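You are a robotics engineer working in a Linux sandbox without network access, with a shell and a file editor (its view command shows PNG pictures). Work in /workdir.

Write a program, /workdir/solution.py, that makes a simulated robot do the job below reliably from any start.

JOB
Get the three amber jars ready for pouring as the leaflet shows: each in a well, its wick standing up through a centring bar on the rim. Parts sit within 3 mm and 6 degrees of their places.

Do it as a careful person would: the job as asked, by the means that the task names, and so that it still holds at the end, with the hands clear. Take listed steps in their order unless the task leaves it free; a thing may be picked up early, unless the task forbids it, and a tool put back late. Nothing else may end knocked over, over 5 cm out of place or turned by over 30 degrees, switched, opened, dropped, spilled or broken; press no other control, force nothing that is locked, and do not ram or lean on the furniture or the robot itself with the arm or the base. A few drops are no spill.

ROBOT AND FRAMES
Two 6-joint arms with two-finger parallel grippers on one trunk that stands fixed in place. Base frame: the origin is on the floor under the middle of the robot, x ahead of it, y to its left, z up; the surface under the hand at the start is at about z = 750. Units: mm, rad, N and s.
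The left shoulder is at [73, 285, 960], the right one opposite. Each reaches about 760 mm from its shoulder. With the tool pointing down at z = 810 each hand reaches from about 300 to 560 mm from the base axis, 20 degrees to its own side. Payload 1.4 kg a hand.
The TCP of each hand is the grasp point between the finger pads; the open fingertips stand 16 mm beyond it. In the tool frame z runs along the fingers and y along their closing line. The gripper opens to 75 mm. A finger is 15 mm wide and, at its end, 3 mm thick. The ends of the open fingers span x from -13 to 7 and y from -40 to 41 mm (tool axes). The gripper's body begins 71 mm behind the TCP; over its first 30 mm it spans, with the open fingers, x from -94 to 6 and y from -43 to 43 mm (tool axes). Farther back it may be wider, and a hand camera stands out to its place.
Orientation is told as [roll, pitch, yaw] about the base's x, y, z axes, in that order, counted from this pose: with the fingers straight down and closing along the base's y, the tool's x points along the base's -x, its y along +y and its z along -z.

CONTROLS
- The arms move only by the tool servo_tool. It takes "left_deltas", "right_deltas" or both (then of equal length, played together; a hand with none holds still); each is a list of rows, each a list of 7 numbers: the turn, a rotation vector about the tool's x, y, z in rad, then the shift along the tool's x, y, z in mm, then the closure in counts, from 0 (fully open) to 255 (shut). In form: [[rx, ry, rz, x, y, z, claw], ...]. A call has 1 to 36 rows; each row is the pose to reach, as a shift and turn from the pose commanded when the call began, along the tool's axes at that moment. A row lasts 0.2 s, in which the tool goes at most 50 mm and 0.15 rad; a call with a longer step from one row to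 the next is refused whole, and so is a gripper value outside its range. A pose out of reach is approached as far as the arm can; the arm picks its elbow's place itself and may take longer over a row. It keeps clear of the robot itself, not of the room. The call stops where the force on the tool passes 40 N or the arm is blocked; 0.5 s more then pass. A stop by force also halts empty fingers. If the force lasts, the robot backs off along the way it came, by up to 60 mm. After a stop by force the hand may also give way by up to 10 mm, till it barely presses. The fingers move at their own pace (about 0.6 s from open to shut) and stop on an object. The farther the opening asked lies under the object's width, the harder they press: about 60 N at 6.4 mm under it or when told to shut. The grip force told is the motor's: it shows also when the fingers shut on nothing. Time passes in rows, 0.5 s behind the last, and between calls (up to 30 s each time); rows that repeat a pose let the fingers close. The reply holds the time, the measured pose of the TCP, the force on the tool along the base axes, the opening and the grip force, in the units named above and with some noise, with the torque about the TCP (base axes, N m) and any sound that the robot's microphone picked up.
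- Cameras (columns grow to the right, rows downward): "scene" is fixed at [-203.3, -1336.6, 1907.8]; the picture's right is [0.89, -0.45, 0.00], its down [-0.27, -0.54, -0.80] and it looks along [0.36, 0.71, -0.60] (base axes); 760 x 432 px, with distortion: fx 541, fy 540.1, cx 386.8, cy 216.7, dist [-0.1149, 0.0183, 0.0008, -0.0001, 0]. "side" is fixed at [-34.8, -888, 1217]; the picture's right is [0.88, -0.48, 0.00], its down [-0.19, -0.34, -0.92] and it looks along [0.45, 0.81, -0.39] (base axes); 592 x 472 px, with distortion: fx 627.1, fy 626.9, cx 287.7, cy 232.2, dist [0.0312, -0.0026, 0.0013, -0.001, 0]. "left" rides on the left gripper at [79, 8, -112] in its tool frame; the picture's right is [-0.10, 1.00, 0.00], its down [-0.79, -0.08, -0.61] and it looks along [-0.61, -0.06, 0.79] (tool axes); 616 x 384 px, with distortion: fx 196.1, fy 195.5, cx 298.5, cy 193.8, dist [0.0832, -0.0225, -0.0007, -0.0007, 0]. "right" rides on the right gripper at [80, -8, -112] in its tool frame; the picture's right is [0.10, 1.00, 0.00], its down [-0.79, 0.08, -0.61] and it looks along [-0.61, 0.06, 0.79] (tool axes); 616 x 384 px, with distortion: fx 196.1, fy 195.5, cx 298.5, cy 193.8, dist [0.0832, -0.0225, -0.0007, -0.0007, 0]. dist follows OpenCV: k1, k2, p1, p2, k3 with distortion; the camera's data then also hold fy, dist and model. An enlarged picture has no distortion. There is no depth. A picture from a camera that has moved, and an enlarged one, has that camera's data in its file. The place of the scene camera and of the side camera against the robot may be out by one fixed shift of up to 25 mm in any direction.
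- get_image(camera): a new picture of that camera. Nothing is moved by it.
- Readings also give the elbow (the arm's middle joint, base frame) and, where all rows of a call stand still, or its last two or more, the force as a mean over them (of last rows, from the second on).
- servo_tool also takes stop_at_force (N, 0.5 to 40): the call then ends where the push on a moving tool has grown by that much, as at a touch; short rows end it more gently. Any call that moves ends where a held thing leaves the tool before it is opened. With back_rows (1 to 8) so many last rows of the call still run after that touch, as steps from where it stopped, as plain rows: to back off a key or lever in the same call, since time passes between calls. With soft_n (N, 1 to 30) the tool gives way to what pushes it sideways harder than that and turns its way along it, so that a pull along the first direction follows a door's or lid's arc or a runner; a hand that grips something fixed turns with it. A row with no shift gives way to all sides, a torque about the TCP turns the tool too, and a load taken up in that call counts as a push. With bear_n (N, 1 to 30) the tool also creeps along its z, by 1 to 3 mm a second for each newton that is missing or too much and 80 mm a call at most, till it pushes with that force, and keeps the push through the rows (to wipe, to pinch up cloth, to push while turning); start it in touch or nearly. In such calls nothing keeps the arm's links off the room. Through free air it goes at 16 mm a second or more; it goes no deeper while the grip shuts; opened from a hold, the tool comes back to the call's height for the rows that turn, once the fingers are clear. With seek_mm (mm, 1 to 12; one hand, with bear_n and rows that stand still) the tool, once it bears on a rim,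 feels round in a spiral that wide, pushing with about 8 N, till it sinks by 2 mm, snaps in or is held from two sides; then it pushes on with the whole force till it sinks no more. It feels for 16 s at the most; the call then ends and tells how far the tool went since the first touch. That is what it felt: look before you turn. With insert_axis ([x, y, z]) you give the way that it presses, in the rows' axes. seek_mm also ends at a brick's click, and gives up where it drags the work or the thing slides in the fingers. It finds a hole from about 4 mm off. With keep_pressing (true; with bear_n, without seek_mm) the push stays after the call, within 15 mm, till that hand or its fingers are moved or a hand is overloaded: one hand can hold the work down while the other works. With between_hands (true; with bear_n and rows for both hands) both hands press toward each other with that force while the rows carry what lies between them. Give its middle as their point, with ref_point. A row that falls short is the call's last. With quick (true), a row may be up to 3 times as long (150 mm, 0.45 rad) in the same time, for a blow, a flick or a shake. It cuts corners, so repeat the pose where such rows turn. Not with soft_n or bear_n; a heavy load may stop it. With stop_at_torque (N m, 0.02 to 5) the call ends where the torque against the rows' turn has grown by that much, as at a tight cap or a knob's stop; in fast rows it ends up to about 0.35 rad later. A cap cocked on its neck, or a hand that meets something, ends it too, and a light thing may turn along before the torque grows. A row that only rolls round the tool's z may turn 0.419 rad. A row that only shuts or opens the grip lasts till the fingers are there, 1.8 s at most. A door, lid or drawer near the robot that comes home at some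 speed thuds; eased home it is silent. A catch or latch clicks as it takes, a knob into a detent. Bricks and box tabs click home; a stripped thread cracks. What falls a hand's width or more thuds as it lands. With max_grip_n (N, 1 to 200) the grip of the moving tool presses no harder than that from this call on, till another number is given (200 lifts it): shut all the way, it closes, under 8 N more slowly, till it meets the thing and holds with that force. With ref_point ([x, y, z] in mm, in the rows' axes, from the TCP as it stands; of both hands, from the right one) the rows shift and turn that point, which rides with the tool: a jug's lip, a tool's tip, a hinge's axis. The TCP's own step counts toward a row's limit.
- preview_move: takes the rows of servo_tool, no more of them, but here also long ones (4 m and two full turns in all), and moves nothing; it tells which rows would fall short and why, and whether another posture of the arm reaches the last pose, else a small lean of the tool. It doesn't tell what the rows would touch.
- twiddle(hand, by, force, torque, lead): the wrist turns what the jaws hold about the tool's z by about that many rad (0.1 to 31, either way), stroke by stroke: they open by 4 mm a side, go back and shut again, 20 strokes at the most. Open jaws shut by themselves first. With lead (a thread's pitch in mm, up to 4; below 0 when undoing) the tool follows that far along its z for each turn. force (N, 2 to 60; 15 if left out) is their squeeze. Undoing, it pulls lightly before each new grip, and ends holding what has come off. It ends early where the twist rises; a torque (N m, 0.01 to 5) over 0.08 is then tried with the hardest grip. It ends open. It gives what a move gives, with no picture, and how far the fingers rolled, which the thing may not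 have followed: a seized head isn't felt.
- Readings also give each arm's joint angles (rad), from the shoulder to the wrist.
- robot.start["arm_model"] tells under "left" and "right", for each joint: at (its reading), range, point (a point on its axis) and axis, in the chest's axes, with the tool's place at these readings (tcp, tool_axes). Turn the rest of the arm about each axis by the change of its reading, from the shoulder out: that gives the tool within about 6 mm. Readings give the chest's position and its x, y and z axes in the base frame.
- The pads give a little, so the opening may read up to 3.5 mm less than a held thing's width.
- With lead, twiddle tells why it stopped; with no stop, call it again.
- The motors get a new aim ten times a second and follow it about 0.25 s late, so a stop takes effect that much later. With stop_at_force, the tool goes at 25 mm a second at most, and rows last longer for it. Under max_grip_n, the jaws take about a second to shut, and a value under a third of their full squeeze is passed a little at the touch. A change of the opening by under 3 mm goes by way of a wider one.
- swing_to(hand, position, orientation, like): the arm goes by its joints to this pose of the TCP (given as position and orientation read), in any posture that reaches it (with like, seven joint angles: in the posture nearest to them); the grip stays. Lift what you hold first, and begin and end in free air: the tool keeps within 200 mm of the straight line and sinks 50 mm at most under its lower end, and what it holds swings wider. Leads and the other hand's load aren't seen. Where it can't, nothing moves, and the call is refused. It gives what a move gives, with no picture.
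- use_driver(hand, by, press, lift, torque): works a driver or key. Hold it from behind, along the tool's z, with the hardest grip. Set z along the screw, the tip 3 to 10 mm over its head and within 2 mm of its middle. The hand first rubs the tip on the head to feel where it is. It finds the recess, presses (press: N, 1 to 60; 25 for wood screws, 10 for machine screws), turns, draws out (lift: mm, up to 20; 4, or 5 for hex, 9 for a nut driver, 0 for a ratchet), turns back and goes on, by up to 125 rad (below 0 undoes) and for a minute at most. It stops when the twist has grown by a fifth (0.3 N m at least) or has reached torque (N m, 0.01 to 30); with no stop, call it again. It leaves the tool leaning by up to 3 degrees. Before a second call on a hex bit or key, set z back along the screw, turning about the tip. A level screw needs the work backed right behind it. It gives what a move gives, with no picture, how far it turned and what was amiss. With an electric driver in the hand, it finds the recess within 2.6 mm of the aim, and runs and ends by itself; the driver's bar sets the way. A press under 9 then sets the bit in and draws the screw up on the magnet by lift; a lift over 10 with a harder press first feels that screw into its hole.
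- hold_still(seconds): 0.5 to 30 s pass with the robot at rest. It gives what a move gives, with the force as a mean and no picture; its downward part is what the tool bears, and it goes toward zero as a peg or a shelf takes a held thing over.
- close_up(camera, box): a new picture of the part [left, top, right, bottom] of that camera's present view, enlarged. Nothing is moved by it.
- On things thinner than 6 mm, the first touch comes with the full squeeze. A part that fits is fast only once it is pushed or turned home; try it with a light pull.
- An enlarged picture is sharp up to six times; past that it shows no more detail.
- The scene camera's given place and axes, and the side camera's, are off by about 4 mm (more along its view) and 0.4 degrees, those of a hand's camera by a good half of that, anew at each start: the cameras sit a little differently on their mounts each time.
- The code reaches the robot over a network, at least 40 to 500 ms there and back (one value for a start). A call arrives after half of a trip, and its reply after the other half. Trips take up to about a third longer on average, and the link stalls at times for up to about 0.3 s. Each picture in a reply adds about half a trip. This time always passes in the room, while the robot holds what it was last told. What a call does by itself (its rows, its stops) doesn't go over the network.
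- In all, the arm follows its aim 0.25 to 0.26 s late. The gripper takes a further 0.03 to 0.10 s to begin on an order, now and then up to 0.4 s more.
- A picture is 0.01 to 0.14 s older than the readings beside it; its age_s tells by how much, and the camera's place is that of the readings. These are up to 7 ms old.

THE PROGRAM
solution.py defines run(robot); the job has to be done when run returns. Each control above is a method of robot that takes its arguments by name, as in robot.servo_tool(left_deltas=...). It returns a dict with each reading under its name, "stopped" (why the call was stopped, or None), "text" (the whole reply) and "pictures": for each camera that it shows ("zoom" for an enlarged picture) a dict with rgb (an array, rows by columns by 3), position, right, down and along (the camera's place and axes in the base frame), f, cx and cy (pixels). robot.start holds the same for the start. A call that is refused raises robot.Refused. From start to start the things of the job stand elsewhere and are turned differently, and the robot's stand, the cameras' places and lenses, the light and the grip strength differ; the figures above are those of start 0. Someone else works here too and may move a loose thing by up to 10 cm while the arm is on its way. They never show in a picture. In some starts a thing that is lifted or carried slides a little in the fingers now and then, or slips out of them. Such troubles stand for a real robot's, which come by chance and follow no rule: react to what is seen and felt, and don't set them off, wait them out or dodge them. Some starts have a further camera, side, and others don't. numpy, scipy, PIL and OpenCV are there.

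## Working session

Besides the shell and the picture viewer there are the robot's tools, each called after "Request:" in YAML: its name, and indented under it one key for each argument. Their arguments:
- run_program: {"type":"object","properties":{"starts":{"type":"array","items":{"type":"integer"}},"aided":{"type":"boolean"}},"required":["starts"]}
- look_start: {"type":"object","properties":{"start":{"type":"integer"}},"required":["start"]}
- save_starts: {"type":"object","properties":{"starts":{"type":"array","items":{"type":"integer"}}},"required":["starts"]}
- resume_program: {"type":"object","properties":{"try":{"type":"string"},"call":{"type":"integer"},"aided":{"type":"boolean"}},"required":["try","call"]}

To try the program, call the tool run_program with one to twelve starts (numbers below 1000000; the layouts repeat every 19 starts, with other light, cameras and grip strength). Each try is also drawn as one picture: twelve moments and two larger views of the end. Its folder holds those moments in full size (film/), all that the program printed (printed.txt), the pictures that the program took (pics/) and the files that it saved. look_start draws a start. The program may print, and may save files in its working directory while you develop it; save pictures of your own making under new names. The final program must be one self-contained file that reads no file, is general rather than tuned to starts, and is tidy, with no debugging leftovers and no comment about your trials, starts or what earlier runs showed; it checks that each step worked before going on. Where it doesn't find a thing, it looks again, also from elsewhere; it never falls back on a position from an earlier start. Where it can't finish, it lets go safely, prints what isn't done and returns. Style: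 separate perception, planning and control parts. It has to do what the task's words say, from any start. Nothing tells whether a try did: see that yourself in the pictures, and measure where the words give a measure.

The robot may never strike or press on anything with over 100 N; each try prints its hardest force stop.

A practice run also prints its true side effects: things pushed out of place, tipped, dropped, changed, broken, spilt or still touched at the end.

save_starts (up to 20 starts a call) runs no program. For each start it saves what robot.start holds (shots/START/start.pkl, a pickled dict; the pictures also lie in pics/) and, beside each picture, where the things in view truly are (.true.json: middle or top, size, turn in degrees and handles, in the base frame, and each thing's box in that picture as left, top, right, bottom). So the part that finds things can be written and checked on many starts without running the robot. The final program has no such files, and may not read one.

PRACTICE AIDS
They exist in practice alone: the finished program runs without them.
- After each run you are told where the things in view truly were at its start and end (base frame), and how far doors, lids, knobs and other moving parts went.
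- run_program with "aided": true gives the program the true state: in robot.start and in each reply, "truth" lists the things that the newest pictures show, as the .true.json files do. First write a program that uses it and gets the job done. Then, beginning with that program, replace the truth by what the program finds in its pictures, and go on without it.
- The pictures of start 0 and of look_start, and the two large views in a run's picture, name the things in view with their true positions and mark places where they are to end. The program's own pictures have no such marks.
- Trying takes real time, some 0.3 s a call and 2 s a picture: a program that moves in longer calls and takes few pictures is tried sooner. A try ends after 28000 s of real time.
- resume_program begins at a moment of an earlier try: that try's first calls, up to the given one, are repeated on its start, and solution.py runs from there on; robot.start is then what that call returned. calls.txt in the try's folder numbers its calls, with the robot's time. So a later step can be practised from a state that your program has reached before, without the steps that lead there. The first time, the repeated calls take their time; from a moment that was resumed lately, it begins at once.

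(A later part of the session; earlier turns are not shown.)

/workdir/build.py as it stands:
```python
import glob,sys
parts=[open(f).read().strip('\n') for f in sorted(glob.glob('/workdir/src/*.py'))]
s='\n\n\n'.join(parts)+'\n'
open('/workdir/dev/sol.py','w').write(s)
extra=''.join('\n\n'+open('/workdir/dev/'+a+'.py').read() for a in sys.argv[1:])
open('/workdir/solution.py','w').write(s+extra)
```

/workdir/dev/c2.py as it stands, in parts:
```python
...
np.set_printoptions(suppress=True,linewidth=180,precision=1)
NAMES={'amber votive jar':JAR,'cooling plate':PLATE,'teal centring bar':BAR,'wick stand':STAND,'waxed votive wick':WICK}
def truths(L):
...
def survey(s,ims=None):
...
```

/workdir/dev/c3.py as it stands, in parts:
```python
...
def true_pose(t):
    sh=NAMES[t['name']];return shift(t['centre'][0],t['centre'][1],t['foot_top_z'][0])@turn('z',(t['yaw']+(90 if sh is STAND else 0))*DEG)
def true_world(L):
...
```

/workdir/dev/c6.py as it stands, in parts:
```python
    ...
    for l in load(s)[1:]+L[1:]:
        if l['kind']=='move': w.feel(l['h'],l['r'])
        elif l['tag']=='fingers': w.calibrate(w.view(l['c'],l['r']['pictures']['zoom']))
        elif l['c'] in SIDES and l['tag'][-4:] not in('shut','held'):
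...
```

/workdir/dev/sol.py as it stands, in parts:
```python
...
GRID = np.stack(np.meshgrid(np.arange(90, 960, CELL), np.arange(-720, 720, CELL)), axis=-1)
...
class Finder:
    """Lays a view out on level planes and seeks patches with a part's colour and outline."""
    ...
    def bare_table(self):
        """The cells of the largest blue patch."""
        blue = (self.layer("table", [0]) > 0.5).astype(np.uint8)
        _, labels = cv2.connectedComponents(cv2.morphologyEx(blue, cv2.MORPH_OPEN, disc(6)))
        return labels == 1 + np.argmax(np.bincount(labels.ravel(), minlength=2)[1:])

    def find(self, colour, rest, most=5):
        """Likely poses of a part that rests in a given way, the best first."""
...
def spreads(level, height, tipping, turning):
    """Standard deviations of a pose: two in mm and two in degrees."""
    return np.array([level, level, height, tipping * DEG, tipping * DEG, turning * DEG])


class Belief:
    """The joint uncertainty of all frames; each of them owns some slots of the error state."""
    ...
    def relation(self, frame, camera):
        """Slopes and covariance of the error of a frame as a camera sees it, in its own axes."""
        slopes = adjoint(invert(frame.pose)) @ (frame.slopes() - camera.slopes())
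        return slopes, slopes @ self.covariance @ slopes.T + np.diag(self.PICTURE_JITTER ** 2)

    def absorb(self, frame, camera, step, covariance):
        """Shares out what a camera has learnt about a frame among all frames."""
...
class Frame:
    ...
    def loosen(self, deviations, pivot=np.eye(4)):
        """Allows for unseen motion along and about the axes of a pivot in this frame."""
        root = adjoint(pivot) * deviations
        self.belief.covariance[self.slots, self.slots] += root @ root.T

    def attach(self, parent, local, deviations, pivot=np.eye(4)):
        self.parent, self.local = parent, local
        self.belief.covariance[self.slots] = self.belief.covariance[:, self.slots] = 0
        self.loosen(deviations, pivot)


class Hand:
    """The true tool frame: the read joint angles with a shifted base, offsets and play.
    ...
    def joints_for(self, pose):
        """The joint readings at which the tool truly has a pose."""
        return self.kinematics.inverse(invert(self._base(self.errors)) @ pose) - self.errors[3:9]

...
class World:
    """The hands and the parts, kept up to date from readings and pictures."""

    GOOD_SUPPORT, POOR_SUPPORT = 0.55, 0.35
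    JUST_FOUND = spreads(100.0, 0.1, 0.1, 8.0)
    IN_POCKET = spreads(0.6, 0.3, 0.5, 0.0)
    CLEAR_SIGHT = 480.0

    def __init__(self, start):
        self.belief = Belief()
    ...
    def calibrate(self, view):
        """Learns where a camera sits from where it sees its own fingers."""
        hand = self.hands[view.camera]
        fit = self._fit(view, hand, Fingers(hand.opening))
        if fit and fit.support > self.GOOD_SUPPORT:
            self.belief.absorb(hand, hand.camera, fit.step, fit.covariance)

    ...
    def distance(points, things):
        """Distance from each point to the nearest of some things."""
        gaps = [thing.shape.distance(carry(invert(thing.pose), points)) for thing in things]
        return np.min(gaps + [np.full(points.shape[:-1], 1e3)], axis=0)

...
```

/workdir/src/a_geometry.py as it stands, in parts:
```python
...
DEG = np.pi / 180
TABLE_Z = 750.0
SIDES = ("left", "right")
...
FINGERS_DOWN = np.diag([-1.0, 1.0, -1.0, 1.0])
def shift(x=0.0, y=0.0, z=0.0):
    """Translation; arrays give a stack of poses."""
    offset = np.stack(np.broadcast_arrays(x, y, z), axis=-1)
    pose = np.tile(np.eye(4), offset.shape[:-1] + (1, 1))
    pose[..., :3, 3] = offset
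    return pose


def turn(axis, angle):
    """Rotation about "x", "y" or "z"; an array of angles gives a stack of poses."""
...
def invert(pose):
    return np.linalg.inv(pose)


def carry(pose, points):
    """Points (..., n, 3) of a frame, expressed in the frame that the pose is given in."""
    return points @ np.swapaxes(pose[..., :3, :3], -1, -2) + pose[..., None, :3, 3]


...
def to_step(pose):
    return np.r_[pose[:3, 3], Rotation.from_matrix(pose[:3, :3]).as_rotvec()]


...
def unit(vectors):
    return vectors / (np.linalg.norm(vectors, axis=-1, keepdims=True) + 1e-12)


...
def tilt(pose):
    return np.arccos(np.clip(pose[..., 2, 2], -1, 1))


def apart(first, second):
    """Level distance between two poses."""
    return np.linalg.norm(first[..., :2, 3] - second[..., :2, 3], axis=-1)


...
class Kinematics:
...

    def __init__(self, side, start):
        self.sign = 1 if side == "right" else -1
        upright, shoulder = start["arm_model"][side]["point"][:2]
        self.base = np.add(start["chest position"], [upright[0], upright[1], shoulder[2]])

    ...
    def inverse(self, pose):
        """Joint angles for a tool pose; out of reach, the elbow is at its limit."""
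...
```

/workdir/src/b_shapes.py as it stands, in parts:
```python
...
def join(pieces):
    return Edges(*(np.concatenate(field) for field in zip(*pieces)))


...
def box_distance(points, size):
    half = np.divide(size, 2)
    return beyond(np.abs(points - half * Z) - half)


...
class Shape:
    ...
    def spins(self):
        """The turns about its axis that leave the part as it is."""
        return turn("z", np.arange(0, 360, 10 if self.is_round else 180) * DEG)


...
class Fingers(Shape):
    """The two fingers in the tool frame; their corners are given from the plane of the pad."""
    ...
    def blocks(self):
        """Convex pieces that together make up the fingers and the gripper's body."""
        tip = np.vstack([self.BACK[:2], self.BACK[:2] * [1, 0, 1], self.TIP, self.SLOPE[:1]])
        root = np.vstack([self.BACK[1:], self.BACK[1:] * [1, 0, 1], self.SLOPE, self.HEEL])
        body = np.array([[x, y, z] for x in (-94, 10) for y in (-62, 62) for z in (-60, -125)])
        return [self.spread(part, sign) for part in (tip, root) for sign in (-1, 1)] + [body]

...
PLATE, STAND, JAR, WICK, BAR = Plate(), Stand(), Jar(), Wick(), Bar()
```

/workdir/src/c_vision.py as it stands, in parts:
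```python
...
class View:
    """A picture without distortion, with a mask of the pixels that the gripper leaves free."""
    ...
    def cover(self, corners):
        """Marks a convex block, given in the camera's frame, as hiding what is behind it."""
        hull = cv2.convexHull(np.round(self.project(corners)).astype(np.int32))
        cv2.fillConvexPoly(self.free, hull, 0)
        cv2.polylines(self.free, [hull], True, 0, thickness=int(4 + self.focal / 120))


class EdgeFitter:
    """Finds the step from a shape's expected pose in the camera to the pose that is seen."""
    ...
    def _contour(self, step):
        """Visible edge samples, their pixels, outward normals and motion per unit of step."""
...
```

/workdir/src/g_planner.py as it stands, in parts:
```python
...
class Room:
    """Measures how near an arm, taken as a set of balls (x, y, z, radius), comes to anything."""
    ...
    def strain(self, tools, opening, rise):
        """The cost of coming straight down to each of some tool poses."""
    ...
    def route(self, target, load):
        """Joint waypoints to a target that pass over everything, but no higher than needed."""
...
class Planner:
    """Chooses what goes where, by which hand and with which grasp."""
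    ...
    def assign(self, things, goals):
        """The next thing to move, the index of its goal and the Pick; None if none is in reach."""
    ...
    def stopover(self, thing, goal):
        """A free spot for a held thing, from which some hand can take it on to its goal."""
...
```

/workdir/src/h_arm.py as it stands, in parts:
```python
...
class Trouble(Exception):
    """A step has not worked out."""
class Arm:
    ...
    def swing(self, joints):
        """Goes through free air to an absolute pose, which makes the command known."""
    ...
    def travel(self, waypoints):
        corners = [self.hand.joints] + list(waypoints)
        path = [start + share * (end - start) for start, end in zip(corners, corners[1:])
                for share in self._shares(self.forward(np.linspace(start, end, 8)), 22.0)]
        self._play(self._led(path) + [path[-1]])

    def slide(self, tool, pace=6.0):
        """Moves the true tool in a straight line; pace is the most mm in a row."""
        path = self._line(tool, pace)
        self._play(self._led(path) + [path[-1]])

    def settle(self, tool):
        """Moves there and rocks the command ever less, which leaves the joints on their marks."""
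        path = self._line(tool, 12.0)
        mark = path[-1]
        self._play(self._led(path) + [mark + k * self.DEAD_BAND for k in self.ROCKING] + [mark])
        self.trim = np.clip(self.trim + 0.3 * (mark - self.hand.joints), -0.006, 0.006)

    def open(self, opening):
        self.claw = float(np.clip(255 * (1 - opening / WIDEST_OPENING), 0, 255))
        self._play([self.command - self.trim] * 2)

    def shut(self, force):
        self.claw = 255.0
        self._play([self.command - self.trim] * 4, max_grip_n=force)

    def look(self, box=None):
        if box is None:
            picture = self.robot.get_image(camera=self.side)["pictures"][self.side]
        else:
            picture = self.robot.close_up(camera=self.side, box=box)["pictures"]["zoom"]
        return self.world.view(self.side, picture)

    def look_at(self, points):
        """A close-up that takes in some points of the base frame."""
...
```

```bash
cd /workdir && cat > src/f_world.py <<'E'
# ======================================================================================
# Perception: what is known of the table
# ======================================================================================

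LOST, LOOSE, HELD, PLACED = "lost", "loose", "held", "placed"


class Thing(Frame):
    """A part; its slack tells how it may have moved if it is not seen where it was."""

    def __init__(self, belief, shape):
        super().__init__(belief, None, np.eye(4), np.zeros(6))
        self.shape, self.status = shape, LOST
        self.slack = np.zeros(6), np.eye(4)

    def rest(self, parent, local, deviations, slack):
        """Sets the thing down; deviations and slack are meant along the parent's axes."""
        pivot = invert(local) @ shift(*local[:3, 3])
        self.attach(parent, local, deviations, pivot)
        self.status, self.slack = LOOSE, (slack, pivot)

    def hold(self, hand, local, pad, deviations, slack):
        """Hands the thing over; deviations and slack are meant about the pad."""
        pivot = invert(local) @ pad
        self.attach(hand, local, deviations, pivot)
        self.status, self.slack = HELD, (slack, pivot)

    def corners(self):
        return carry(self.pose, self.shape.corners())


class World:
    """The hands and the parts, kept up to date from readings and pictures."""

    FULL_SUPPORT, GOOD_SUPPORT, POOR_SUPPORT = 0.88, 0.6, 0.42
    JUST_FOUND = spreads(100.0, 0.1, 0.1, 8.0)
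    PUSHED = spreads(7.0, 0.0, 0.0, 7.0)
    IN_POCKET = spreads(0.6, 0.2, 0.3, 0.0)
    JOLTED = spreads(1.5, 0.5, 3.0, 0.0)
    CLEAR_SIGHT, CLOSE_SIGHT = 480.0, 330.0

    def __init__(self, start):
        self.belief = Belief()
        self.hands = {side: Hand(self.belief, side, start) for side in SIDES}
        self.plate, self.stand = Thing(self.belief, PLATE), Thing(self.belief, STAND)
        self.jars, self.wicks, self.bars = ([Thing(self.belief, shape) for _ in PLATE.WELLS]
                                            for shape in (JAR, WICK, BAR))
        self.things = [self.plate, self.stand] + self.jars + self.bars + self.wicks
        self.bare_table = np.zeros(GRID.shape[:2], bool)
        self.anchored = set()

    def known(self):
        return [thing for thing in self.things if thing.status != LOST]

    @staticmethod
    def distance(points, things):
        """Distance from each point to the nearest of some things."""
        gaps = [thing.shape.distance(carry(invert(thing.pose), points)) for thing in things]
        return np.min(gaps + [np.full(points.shape[:-1], 1e3)], axis=0)

    def view(self, side, picture):
        view, hand = View(side, picture), self.hands[side]
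        for block in Fingers(hand.opening).blocks():
            view.cover(carry(invert(hand.camera.local), block))
        return view

    def calibrate(self, view):
        """Learns where a camera sits from where it sees its own fingers."""
        hand = self.hands[view.camera]
        fit = self._fit(view, hand, Fingers(hand.opening))
        if fit and fit.support > self.GOOD_SUPPORT:
            self.belief.absorb(hand, hand.camera, fit.step, fit.covariance)

    def track(self, view, thing):
        """Refines a thing's pose: True if it is seen, False if plainly not there, else None."""
        fit = self._fit(view, thing, thing.shape)
        if fit and fit.support < self.FULL_SUPPORT:
            unmoved = self.belief.covariance.copy()
            thing.loosen(*thing.slack)
            moved = self._fit(view, thing, thing.shape)
            if moved and moved.support > max(fit.support, self.GOOD_SUPPORT) + 0.1:
                fit = moved
            else:
                self.belief.covariance = unmoved
        if fit and fit.support > self.GOOD_SUPPORT:
            self.belief.absorb(thing, self.hands[view.camera].camera, fit.step, fit.covariance)
            return True
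        return False if fit and fit.support < self.POOR_SUPPORT else None

    def watch(self, view):
        """Tracks everything that is close to the camera, and tells for each whether it is seen."""
        return {thing: self.track(view, thing) if self._range(view, thing) < self.CLOSE_SIGHT else None
                for thing in self.known()}

    def explore(self, view):
        """Follows what is on the table, drops what has gone and seeks what is lost.

        A camera's pose is too vague for this until it has seen the plate once.
        """
        if view.camera not in self.anchored:
            lost = self.plate.status == LOST
            if not (self._seek(view, [self.plate]) if lost else self.track(view, self.plate)):
                return
            self.anchored.add(view.camera)
        for thing in self.known():
            gone = thing.parent is None and self.track(view, thing) is False
            if gone and self._range(view, thing) < self.CLEAR_SIGHT:
                thing.status = LOST
        for group in ([self.plate], [self.stand], self.jars, self.bars):
            self._seek(view, group)
        self.bare_table |= Finder(view, self.hands[view.camera].camera.pose).bare_table()

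    def stock_stand(self):
        """Expects a wick in each pocket of the stand, until a closer look tells otherwise."""
        for wick, x in zip(self.wicks, STAND.POCKETS):
            wick.rest(self.stand, shift(x, 0, STAND.POCKET_FLOOR), self.IN_POCKET, self.JOLTED)

    def _range(self, view, thing):
        return self.distance(self.hands[view.camera].camera.pose[None, :3, 3], [thing])[0]

    def _seek(self, view, group):
        """Looks on the table for the lost ones among like things; True if none is left lost."""
        shape = group[0].shape
        lost = [thing for thing in group if thing.status == LOST]
        finder = Finder(view, self.hands[view.camera].camera.pose)
        for rest in shape.rests:
            for pose in finder.find(shape.colour, rest) if lost else []:
                if lost and self._confirm(view, lost[-1], pose):
                    lost.pop()
        return not lost

    def _confirm(self, view, thing, pose):
        """Tries a pose on the table for a lost thing, and keeps it if the picture bears it out."""
        middle = carry(pose, thing.shape.corners()).mean(axis=0, keepdims=True)
        if any(box_distance(carry(invert(other.pose), middle), other.shape.size) < 3
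               for other in self.known() if other.parent is not thing):
            return False
        former = thing.pose
        poses = pose @ thing.shape.spins()
        thing.rest(None, poses[np.argmax(poses[:, :3, 0] @ former[:3, 0])], self.JUST_FOUND, self.PUSHED)
        if not self.track(view, thing):
            thing.local, thing.status = former, LOST
        return thing.status != LOST

    def _fit(self, view, frame, shape):
        camera = self.hands[view.camera].camera
        eye = camera.pose
        others = [thing for thing in self.known() if thing is not frame
                  and apart(thing.pose, frame.pose) < 130 + (thing.shape.size[0] + shape.size[0]) / 2]

        def hidden(points):
            rays = points[:, None] - unit(points)[:, None] * np.arange(4, 150, 4.0)[:, None]
            return (self.distance(carry(eye, rays), others) < 1.2).any(axis=1)

        covariance = self.belief.relation(frame, camera)[1]
        return EdgeFitter(view, shape, invert(eye) @ frame.pose, covariance, hidden).fit()
E
cat > src/i_handler.py <<'E'
# ======================================================================================
# Control: picking and placing
# ======================================================================================

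# Heights over the goal for the look, the aim and the release; level tolerance; opening to let go.
Landing = namedtuple("Landing", "hover gate release tolerance opening")
LANDINGS = {JAR: Landing(50.0, 20.0, 0.0, 1.5, 70.0),
            WICK: Landing(75.0, 7.0, 0.5, 1.3, 30.0),
            BAR: Landing(80.0, 38.0, 0.5, 1.3, 30.0)}


class Handler:
    """Picks and places with one arm, checking each step with its camera and its readings."""

    GRASP_ERROR = np.array([0.7, 0.3, 0.7, 0.5 * DEG, 1.5 * DEG, 0.7 * DEG])
    SLIP = np.array([3.0, 0.5, 3.0, 1.5 * DEG, 9.0 * DEG, 2.0 * DEG])
    RELEASE_ERROR = spreads(1.5, 0.3, 0.3, 1.5)
    MISPLACED = spreads(4.0, 4.0, 5.0, 5.0)
    PICK_GATE = 6.0

    def __init__(self, robot, world, side):
        self.world, self.side = world, side
        self.arm = Arm(robot, world, side)
        self.hand = world.hands[side]

    @property
    def load(self):
        return next((thing for thing in self.world.known() if thing.parent is self.hand), None)

    def go(self, joints):
        self.arm.travel(Room(self.world, self.side).route(joints, self.load))

    def pick(self, thing, pick):
        grip = GRIPS[thing.shape]
        self.arm.open(pick.opening)
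        self.go(self.hand.joints_for(shift(z=Planner.PICK_RISE) @ thing.pose @ pick.grasp))
        planned = [(other, other.pose) for other in self.world.known()]
        self.world.explore(self.arm.look())
        if thing.status != LOST and not self._watch(thing.corners())[thing]:
            thing.status = LOST
        if thing.status == LOST or self._moved(planned):
            raise Trouble(f"things at the {thing.shape.name} are not as they were")

        def aim():
            return shift(z=self.PICK_GATE) @ thing.pose @ pick.grasp

        self.arm.slide(shift(z=Planner.PICK_RISE / 2) @ aim())
        if self._align(aim, thing, 1.0)[thing] is False:
            raise Trouble(f"the {thing.shape.name} is not between the fingers")
        self.arm.slide(thing.pose @ pick.grasp, pace=3.0)
        self.arm.shut(grip.force)
        if not self._holds(thing):
            raise Trouble(f"the fingers have missed the {thing.shape.name}")
        rise = 30.0 if thing.parent in (None, self.world.stand) else LANDINGS[thing.shape].hover
        thing.hold(self.hand, self._squared(thing), PAD, self.GRASP_ERROR, self.SLIP)
        self.arm.slide(shift(z=rise) @ self.hand.pose)
        self._check_load(thing, thing.corners())

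    def place(self, thing, parent, local, spin):
        """Sets the held thing down at a pose in its new parent's frame, or on the table."""
        landing = LANDINGS[thing.shape]

        def goal():
            return (parent.pose @ local if parent else local) @ spin

        def over(height):
            return shift(z=height) @ goal() @ invert(thing.local)

        def gate():
            return shift(*self._wick_offset(thing, goal())) @ over(landing.gate)

        self.go(self.hand.joints_for(over(landing.hover)))
        planned = [(other, other.pose) for other in self.world.known()]
        self.world.explore(self.arm.look())
        if self._moved(planned):
            raise Trouble(f"things at the place for the {thing.shape.name} are not as they were")
        self._check_load(thing, np.vstack([thing.corners(), carry(goal(), thing.shape.corners())]))
        self.arm.slide(shift(z=landing.hover - landing.gate - 10) @ gate())
        for _ in range(3):
            self._align(gate, thing, 0.7)
            self.arm.slide(over(landing.release), pace=3.0)
            self._check_load(thing, thing.corners())
            miss = (thing.pose - goal())[:3, 3]
            if np.hypot(*miss[:2]) < landing.tolerance and miss[2] < landing.release + 1.5:
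                break
        self.arm.open(landing.opening)
        thing.rest(parent, local, self.RELEASE_ERROR, self.MISPLACED)
        self.arm.slide(shift(z=Planner.PICK_RISE) @ self.hand.pose)
        return self._watch(thing.corners())[thing]

    def _watch(self, points):
        return self.world.watch(self.arm.look_at(points))

    def _align(self, aim, thing, tolerance):
        """Settles on an aim that each new picture refines; tells what the last picture showed."""
        for _ in range(3):
            self.arm.settle(aim())
            seen = self._watch(thing.corners())
            miss = (aim() - self.hand.pose)[:3, 3]
            if np.hypot(*miss[:2]) < tolerance:
                break
            tolerance *= 1.4
        return seen

    def _holds(self, thing):
        width = GRIPS[thing.shape].width
        return max(width - 4.0, 0.5) < self.hand.opening < width + 3.0

    def _check_load(self, thing, points):
        if not self._holds(thing):
            raise Trouble(f"the {thing.shape.name} has left the fingers")
        self._watch(points)

    @staticmethod
    def _moved(planned):
        return any(thing.status == LOST or apart(thing.pose, pose) > 20 for thing, pose in planned)

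    def _squared(self, thing):
        """A thing's pose in the hand once the fingers have centred it and turned it square."""
        point = shift(z=GRIPS[thing.shape].height)
        pose = invert(self.hand.pose) @ thing.pose @ point
        axis = unit(pose[:3, 2] * [1, 0, 1])
        pose[:3] = np.c_[np.cross(Y, axis), Y, axis, pose[:3, 3] * [1, 0, 1]]
        return pose @ invert(point)

    def _wick_offset(self, thing, goal):
        """How far from a bar's goal the tip of the wick is that has to pass through it."""
        for wick in self.world.wicks if thing.shape is BAR else []:
            if wick.status == PLACED and apart(wick.pose, goal) < JAR.MOUTH:
                return (wick.pose @ shift(z=WICK.HEIGHT) - goal)[:2, 3]
        return np.zeros(2)
E
cat > src/j_job.py <<'E'
# ======================================================================================
# Control: the job
# ======================================================================================


class Job:
    VIEWPOINTS = [(35, 260, 250, 12), (30, 390, 240, 25), (-3, 390, 240, 25)]
    PARKING = {"left": (-5, 240, 240, 0), "right": (-22, 240, 240, 0)}

    def __init__(self, robot):
        self.world = World(robot.start)
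        self.handlers = {side: Handler(robot, self.world, side) for side in SIDES}
        self.placed = {shape: [None] * 3 for shape in (JAR, WICK, BAR)}

    def posture(self, side, inward, reach, height, lean):
        kinematics = self.world.hands[side].kinematics
        return kinematics.inverse(shift(*kinematics.base[:2], TABLE_Z + height)
                                  @ turn("z", kinematics.sign * inward * DEG) @ shift(x=reach)
                                  @ turn("y", -lean * DEG) @ FINGERS_DOWN)

    def park(self, side):
        joints = self.posture(side, *self.PARKING[side])
        if np.abs(self.world.hands[side].joints - joints).max() > 0.05:
            self.handlers[side].go(joints)

    def goal(self, shape, index):
        if shape is JAR:
            return self.world.plate, shift(PLATE.WELLS[index], 0, PLATE.WELL_FLOOR)
        if shape is WICK:
            return self.placed[JAR][index], shift(z=JAR.FLOOR)
        return self.placed[JAR][index], shift(z=JAR.HEIGHT - BAR.ARCH) @ turn("z", np.pi / 2)

    def run(self):
        world = self.world
        for side in SIDES[::-1]:
            self.handlers[side].arm.swing(self.posture(side, *self.PARKING[side]))
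        for side, handler in self.handlers.items():
            world.calibrate(handler.arm.look([150, 100, 450, 287]))
            for viewpoint in self.VIEWPOINTS + [self.PARKING[side]]:
                handler.arm.travel([self.posture(side, *viewpoint)])
                world.explore(handler.arm.look())
        world.stock_stand()
        for shape, things in ((JAR, world.jars), (WICK, world.wicks), (BAR, world.bars))[:STAGES]:
            for _ in range(3):
                free = [i for i in range(3) if self.placed[shape][i] is None]
                goals = [self.goal(shape, i) for i in free]
                thing, k, pick = Planner(world).assign([t for t in things if t.status == LOOSE], [p.pose @ l for p, l in goals])
                self.park(SIDES[pick.side == "left"])
                handler = self.handlers[pick.side]
                handler.pick(thing, pick)
                parent, local = goals[k]
                spin = Planner(world).place(thing, parent.pose @ local)
                handler.place(thing, parent, local, spin)
                thing.status = PLACED
                self.placed[shape][free[k]] = thing
        for side in SIDES:
            self.park(side)


STAGES = 1


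def run(robot):
    Job(robot).run()
E
cat > dev/hook.py <<'E'
# ---- debugging hooks (development only) ----
import pickle,traceback,os,time
np.set_printoptions(suppress=True,linewidth=200,precision=1)
_N={'amber votive jar':JAR,'cooling plate':PLATE,'teal centring bar':BAR,'wick stand':STAND,'waxed votive wick':WICK}
class _D: txt=[];calls=[];truth=[];t=0;npic=0;im=None;world=None;fits=[];out='.';line=''
def _log(*a):
    _flush();_D.txt.append('%3d %5.0f '%(len(_D.calls),_D.t)+' '.join(str(x) for x in a))
def _flush():
    if _D.line: _D.txt.append('%3d       '%len(_D.calls)+_D.line);_D.line=''
    if _D.im is not None: cv2.imwrite(_D.out+'/ov%03d.jpg'%_D.npic,_D.im[...,::-1],[1,92]);_D.im=None
def _v(a): return '('+','.join('%.1f'%x for x in a)+')'
class _Rec:
    def __init__(s,r): s.r=r;s.start=r.start;s.Refused=r.Refused
    def __getattr__(s,n):
        def f(**k):
            _flush()
            try: r=getattr(s.r,n)(**k)
            except s.Refused as e: _D.calls.append((n,k,str(e)));_log('REFUSED',n,e);raise
            q=dict(r)
            if q.get('pictures'): q['pictures']={c:dict(p,rgb=cv2.imencode('.png',np.asarray(p['rgb']))[1]) for c,p in q['pictures'].items()};_D.truth=r.get('truth',[])
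            _D.calls.append((n,k,q));_D.t=r.get('t',_D.t)
            ex=[l for l in r['text'].split('\n') if not l.startswith(('t:','left_','right_','chest','left joints','right joints','taken')) and 'times; it has' not in l]
            if ex or r['stopped']: _log('REPLY',n,r['stopped'],ex)
            return r
        return f
def _name(t): return t.shape.name.split()[-1]+(str([x for x in _D.world.things if x.shape is t.shape].index(t)) if t.shape in(JAR,WICK,BAR) else '')
def _truth(t):
    c=t.corners().mean(0);T=[u for u in _D.truth if _N.get(u['name']) is t.shape and 'centre' in u]
    if not T: return ''
    u=min(T,key=lambda u:np.linalg.norm(c-u['centre']));return 'est%s true%s tilt %s z%s yaw %s'%(_v(c),u['centre'],u.get('tilt'),u.get('foot_top_z'),u.get('yaw'))
def _wrap(cls,name):
    def deco(g):
        f=getattr(cls,name);setattr(cls,name,lambda *a,**k:g(f,*a,**k))
    return deco
@_wrap(World,'view')
def _(f,w,side,p):
    v=f(w,side,p);_flush();_D.world=w;_D.npic+=1;_D.im=np.clip(v.rgb,0,255).astype(np.uint8);_D.line='  pic%d f%d'%(_D.npic,v.focal);return v
@_wrap(EdgeFitter,'fit')
def _(f,s):
    r=f(s);_D.fits.append((s,r));return r
@_wrap(World,'track')
def _(f,w,v,t):
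    _D.fits=[];h=w.hands[v.camera];before=invert(h.pose)@t.pose;r=f(w,v,t);F=[(s,x) for s,x in _D.fits if x]
    if F:
        s,x=max(F,key=lambda a:a[1].support);d=np.linalg.norm((invert(h.pose)@t.pose-before)[:3,3])
        _D.line+=' %s%s:%s'%(_name(t),{True:'',False:'!',None:'?'}[r],'/'.join('%d'%(100*x.support) for _,x in F))+('~%.1f'%d if d>1 else '')
        if _D.im is not None:
            for u in s._contour(x.step)[1]: cv2.circle(_D.im,(round(u[0]),round(u[1])),0,{True:(255,0,255),False:(255,0,0),None:(255,255,0)}[r],-1)
    return r
for _n in('settle','slide'):
    @_wrap(Arm,_n)
    def _(f,a,tool,*x,_n=_n,**k):
        d0=(tool-a.hand.pose)[:3,3];f(a,tool,*x,**k);_log('   ',_n,_v(d0),'miss',_v((a.hand.pose-tool)[:3,3]),'q',(1e3*(a.hand.joints-a.hand.joints_for(tool))).round().astype(int))
@_wrap(Arm,'shut')
def _(f,a,*x): f(a,*x);_log('    shut',a.hand.opening)
@_wrap(Handler,'pick')
def _(f,h,t,p):
    _log('PICK',_name(t),h.side,_v(t.pose[:3,3]),'tilt %.0f'%(tilt(t.pose)/DEG),'cost %.1f lean %.0f'%(p.cost,180-tilt(p.grasp)/DEG),'q',h.hand.joints_for(t.pose@p.grasp),'open %.0f'%p.opening)
    r=f(h,t,p);_log('  held',_v(to_step(p.grasp@t.local)[:3]),_truth(t));return r
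@_wrap(Handler,'place')
def _(f,h,t,par,loc,*a):
    _log('PLACE',_name(t),'on',_name(par) if par else 'table',_v(loc[:3,3]));r=f(h,t,par,loc,*a)
    _log('  PLACED',_name(t),r,_v(to_step(invert(loc)@t.local)*[1,1,1,57,57,57]),_truth(t));return r
@_wrap(Trouble,'__init__')
def _(f,e,*a): f(e,*a);_log('TROUBLE',*a)
_run=run
def run(robot):
    t0=time.process_time()
    try: _run(_Rec(robot))
    except BaseException: _log('CRASH',traceback.format_exc());print(traceback.format_exc()[-600:])
    finally:
        _log('END cpu %.0f pictures %d'%(time.process_time()-t0,_D.npic));open(_D.out+'/log.txt','w').write('\n'.join(_D.txt)+'\n')
        if _D.out=='.': pickle.dump((robot.start,_D.calls),open('log.pkl','wb'))
E
python build.py hook; cd dev; sed -i "s/w.feel(l\['h'\],l\['r'\])/w.hands[l['h']].feel(l['r'])/" c2.py c3.py c4.py c6.py; cat > p1.py <<'E'
from c2 import *
import os
for s in map(int,sys.argv[1:] or range(19)):
    if not os.path.exists(f'/tmp/w{s}.pkl'): pickle.dump(survey(s)[0],open(f'/tmp/w{s}.pkl','wb'))
    w=pickle.load(open(f'/tmp/w{s}.pkl','rb'));w.stock_stand();t0=time.time();o=''
    for shape,things,z,rot in((JAR,w.jars,10,0),(WICK,w.wicks,16,0),(BAR,w.bars,63,np.pi/2)):
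        goals=[w.plate.pose@shift(x,0,z)@turn('z',rot) for x in PLATE.WELLS];o+=' |'
        for _ in range(5):
            if not goals: break
            P=Planner(w);r=P.assign([t for t in things if t.status==LOOSE],goals)
            if r is None: o+=' NONE';break
            t,k,p=r;h=w.hands[p.side];keep=h.pose;h.pose=t.pose@p.grasp
            class H: hand=h
            t.hold(h,Handler._squared(H,t),PAD,np.zeros(6),np.zeros(6));h.pose=keep;P=Planner(w);sp=P.place(t,goals[k])
            o+=' %s%d'%(p.side[0],round(180-tilt(p.grasp)/DEG))+('s%d'%round((p.opening-44)/25/DEG) if shape is BAR and p.opening>44 else '')+':%.1f'%p.cost
            if sp is None:
                g=P.stopover(t,goals[k]);o+='>via%s'%g[:2,3].astype(int);t.rest(None,g,np.zeros(6),np.zeros(6))
            else:
                o+='>%.1f'%P.rooms[p.side].strain((goals[k]@sp@invert(t.local))[None],GRIPS[shape].width+4,80)[0];t.rest(None,goals.pop(k),np.zeros(6),np.zeros(6));t.status=PLACED
    print(s,o,'%.0fs'%(time.time()-t0))
E
python p1.py 0 1 2 3 4 5 6 7 8 > /tmp/o1 2>&1 & python p1.py 9 10 11 12 13 14 15 16 17 18 >/tmp/o2 2>&1; wait; cat /tmp/o1 /tmp/o2
```

```text
Traceback (most recent call last):
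  File "/workdir/dev/p1.py", line 10, in <module>
    P=Planner(w);r=P.assign([t for t in things if t.status==LOOSE],goals)
                   ~~~~~~~~^^^^^^^^^^^^^^^^^^^^^^^^^^^^^^^^^^^^^^^^^^^^^^
  File "/workdir/dev/sol.py", line 1067, in assign
    picks = [self.picks(thing.shape, thing.pose) for thing in things]
             ~~~~~~~~~~^^^^^^^^^^^^^^^^^^^^^^^^^
  File "/workdir/dev/sol.py", line 1049, in picks
    opening = GRIPS[shape].opening + 25 * abs(skew)
              ~~~~~^^^^^^^
KeyError: <sol.Jar object at 0x7fc2e8aed6d0>
Traceback (most recent call last):
  File "/workdir/dev/p1.py", line 10, in <module>
    P=Planner(w);r=P.assign([t for t in things if t.status==LOOSE],goals)
                   ~~~~~~~~^^^^^^^^^^^^^^^^^^^^^^^^^^^^^^^^^^^^^^^^^^^^^^
  File "/workdir/dev/sol.py", line 1067, in assign
    picks = [self.picks(thing.shape, thing.pose) for thing in things]
             ~~~~~~~~~~^^^^^^^^^^^^^^^^^^^^^^^^^
  File "/workdir/dev/sol.py", line 1049, in picks
    opening = GRIPS[shape].opening + 25 * abs(skew)
              ~~~~~^^^^^^^
KeyError: <sol.Jar object at 0x7fa69bb916d0>
```

```bash
cd /workdir && wc -l src/*.py dev/*.py && cat build.py
```

```text
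   140 src/a_geometry.py
   222 src/b_shapes.py
   178 src/c_vision.py
    81 src/d_finder.py
   135 src/e_belief.py
   156 src/f_world.py
   172 src/g_planner.py
   117 src/h_arm.py
   131 src/i_handler.py
    64 src/j_job.py
    10 dev/c1.py
    41 dev/c2.py
    29 dev/c3.py
    30 dev/c4.py
    26 dev/c5.py
    42 dev/c6.py
     4 dev/c7.py
    44 dev/fing.py
    73 dev/hook.py
    27 dev/kin.py
    36 dev/kin0.py
    20 dev/p1.py
    13 dev/plot.py
     7 dev/show.py
  1414 dev/sol.py
    23 dev/survey.py
    26 dev/t1.py
    17 dev/t2.py
    27 dev/t3.py
    36 dev/t4.py
    14 dev/t5.py
    21 dev/t6.py
  3376 total
import glob,sys
parts=[open(f).read().strip('\n') for f in sorted(glob.glob('/workdir/src/*.py'))]
s='\n\n\n'.join(parts)+'\n'
open('/workdir/dev/sol.py','w').write(s)
extra=''.join('\n\n'+open('/workdir/dev/'+a+'.py').read() for a in sys.argv[1:])
open('/workdir/solution.py','w').write(s+extra)
```

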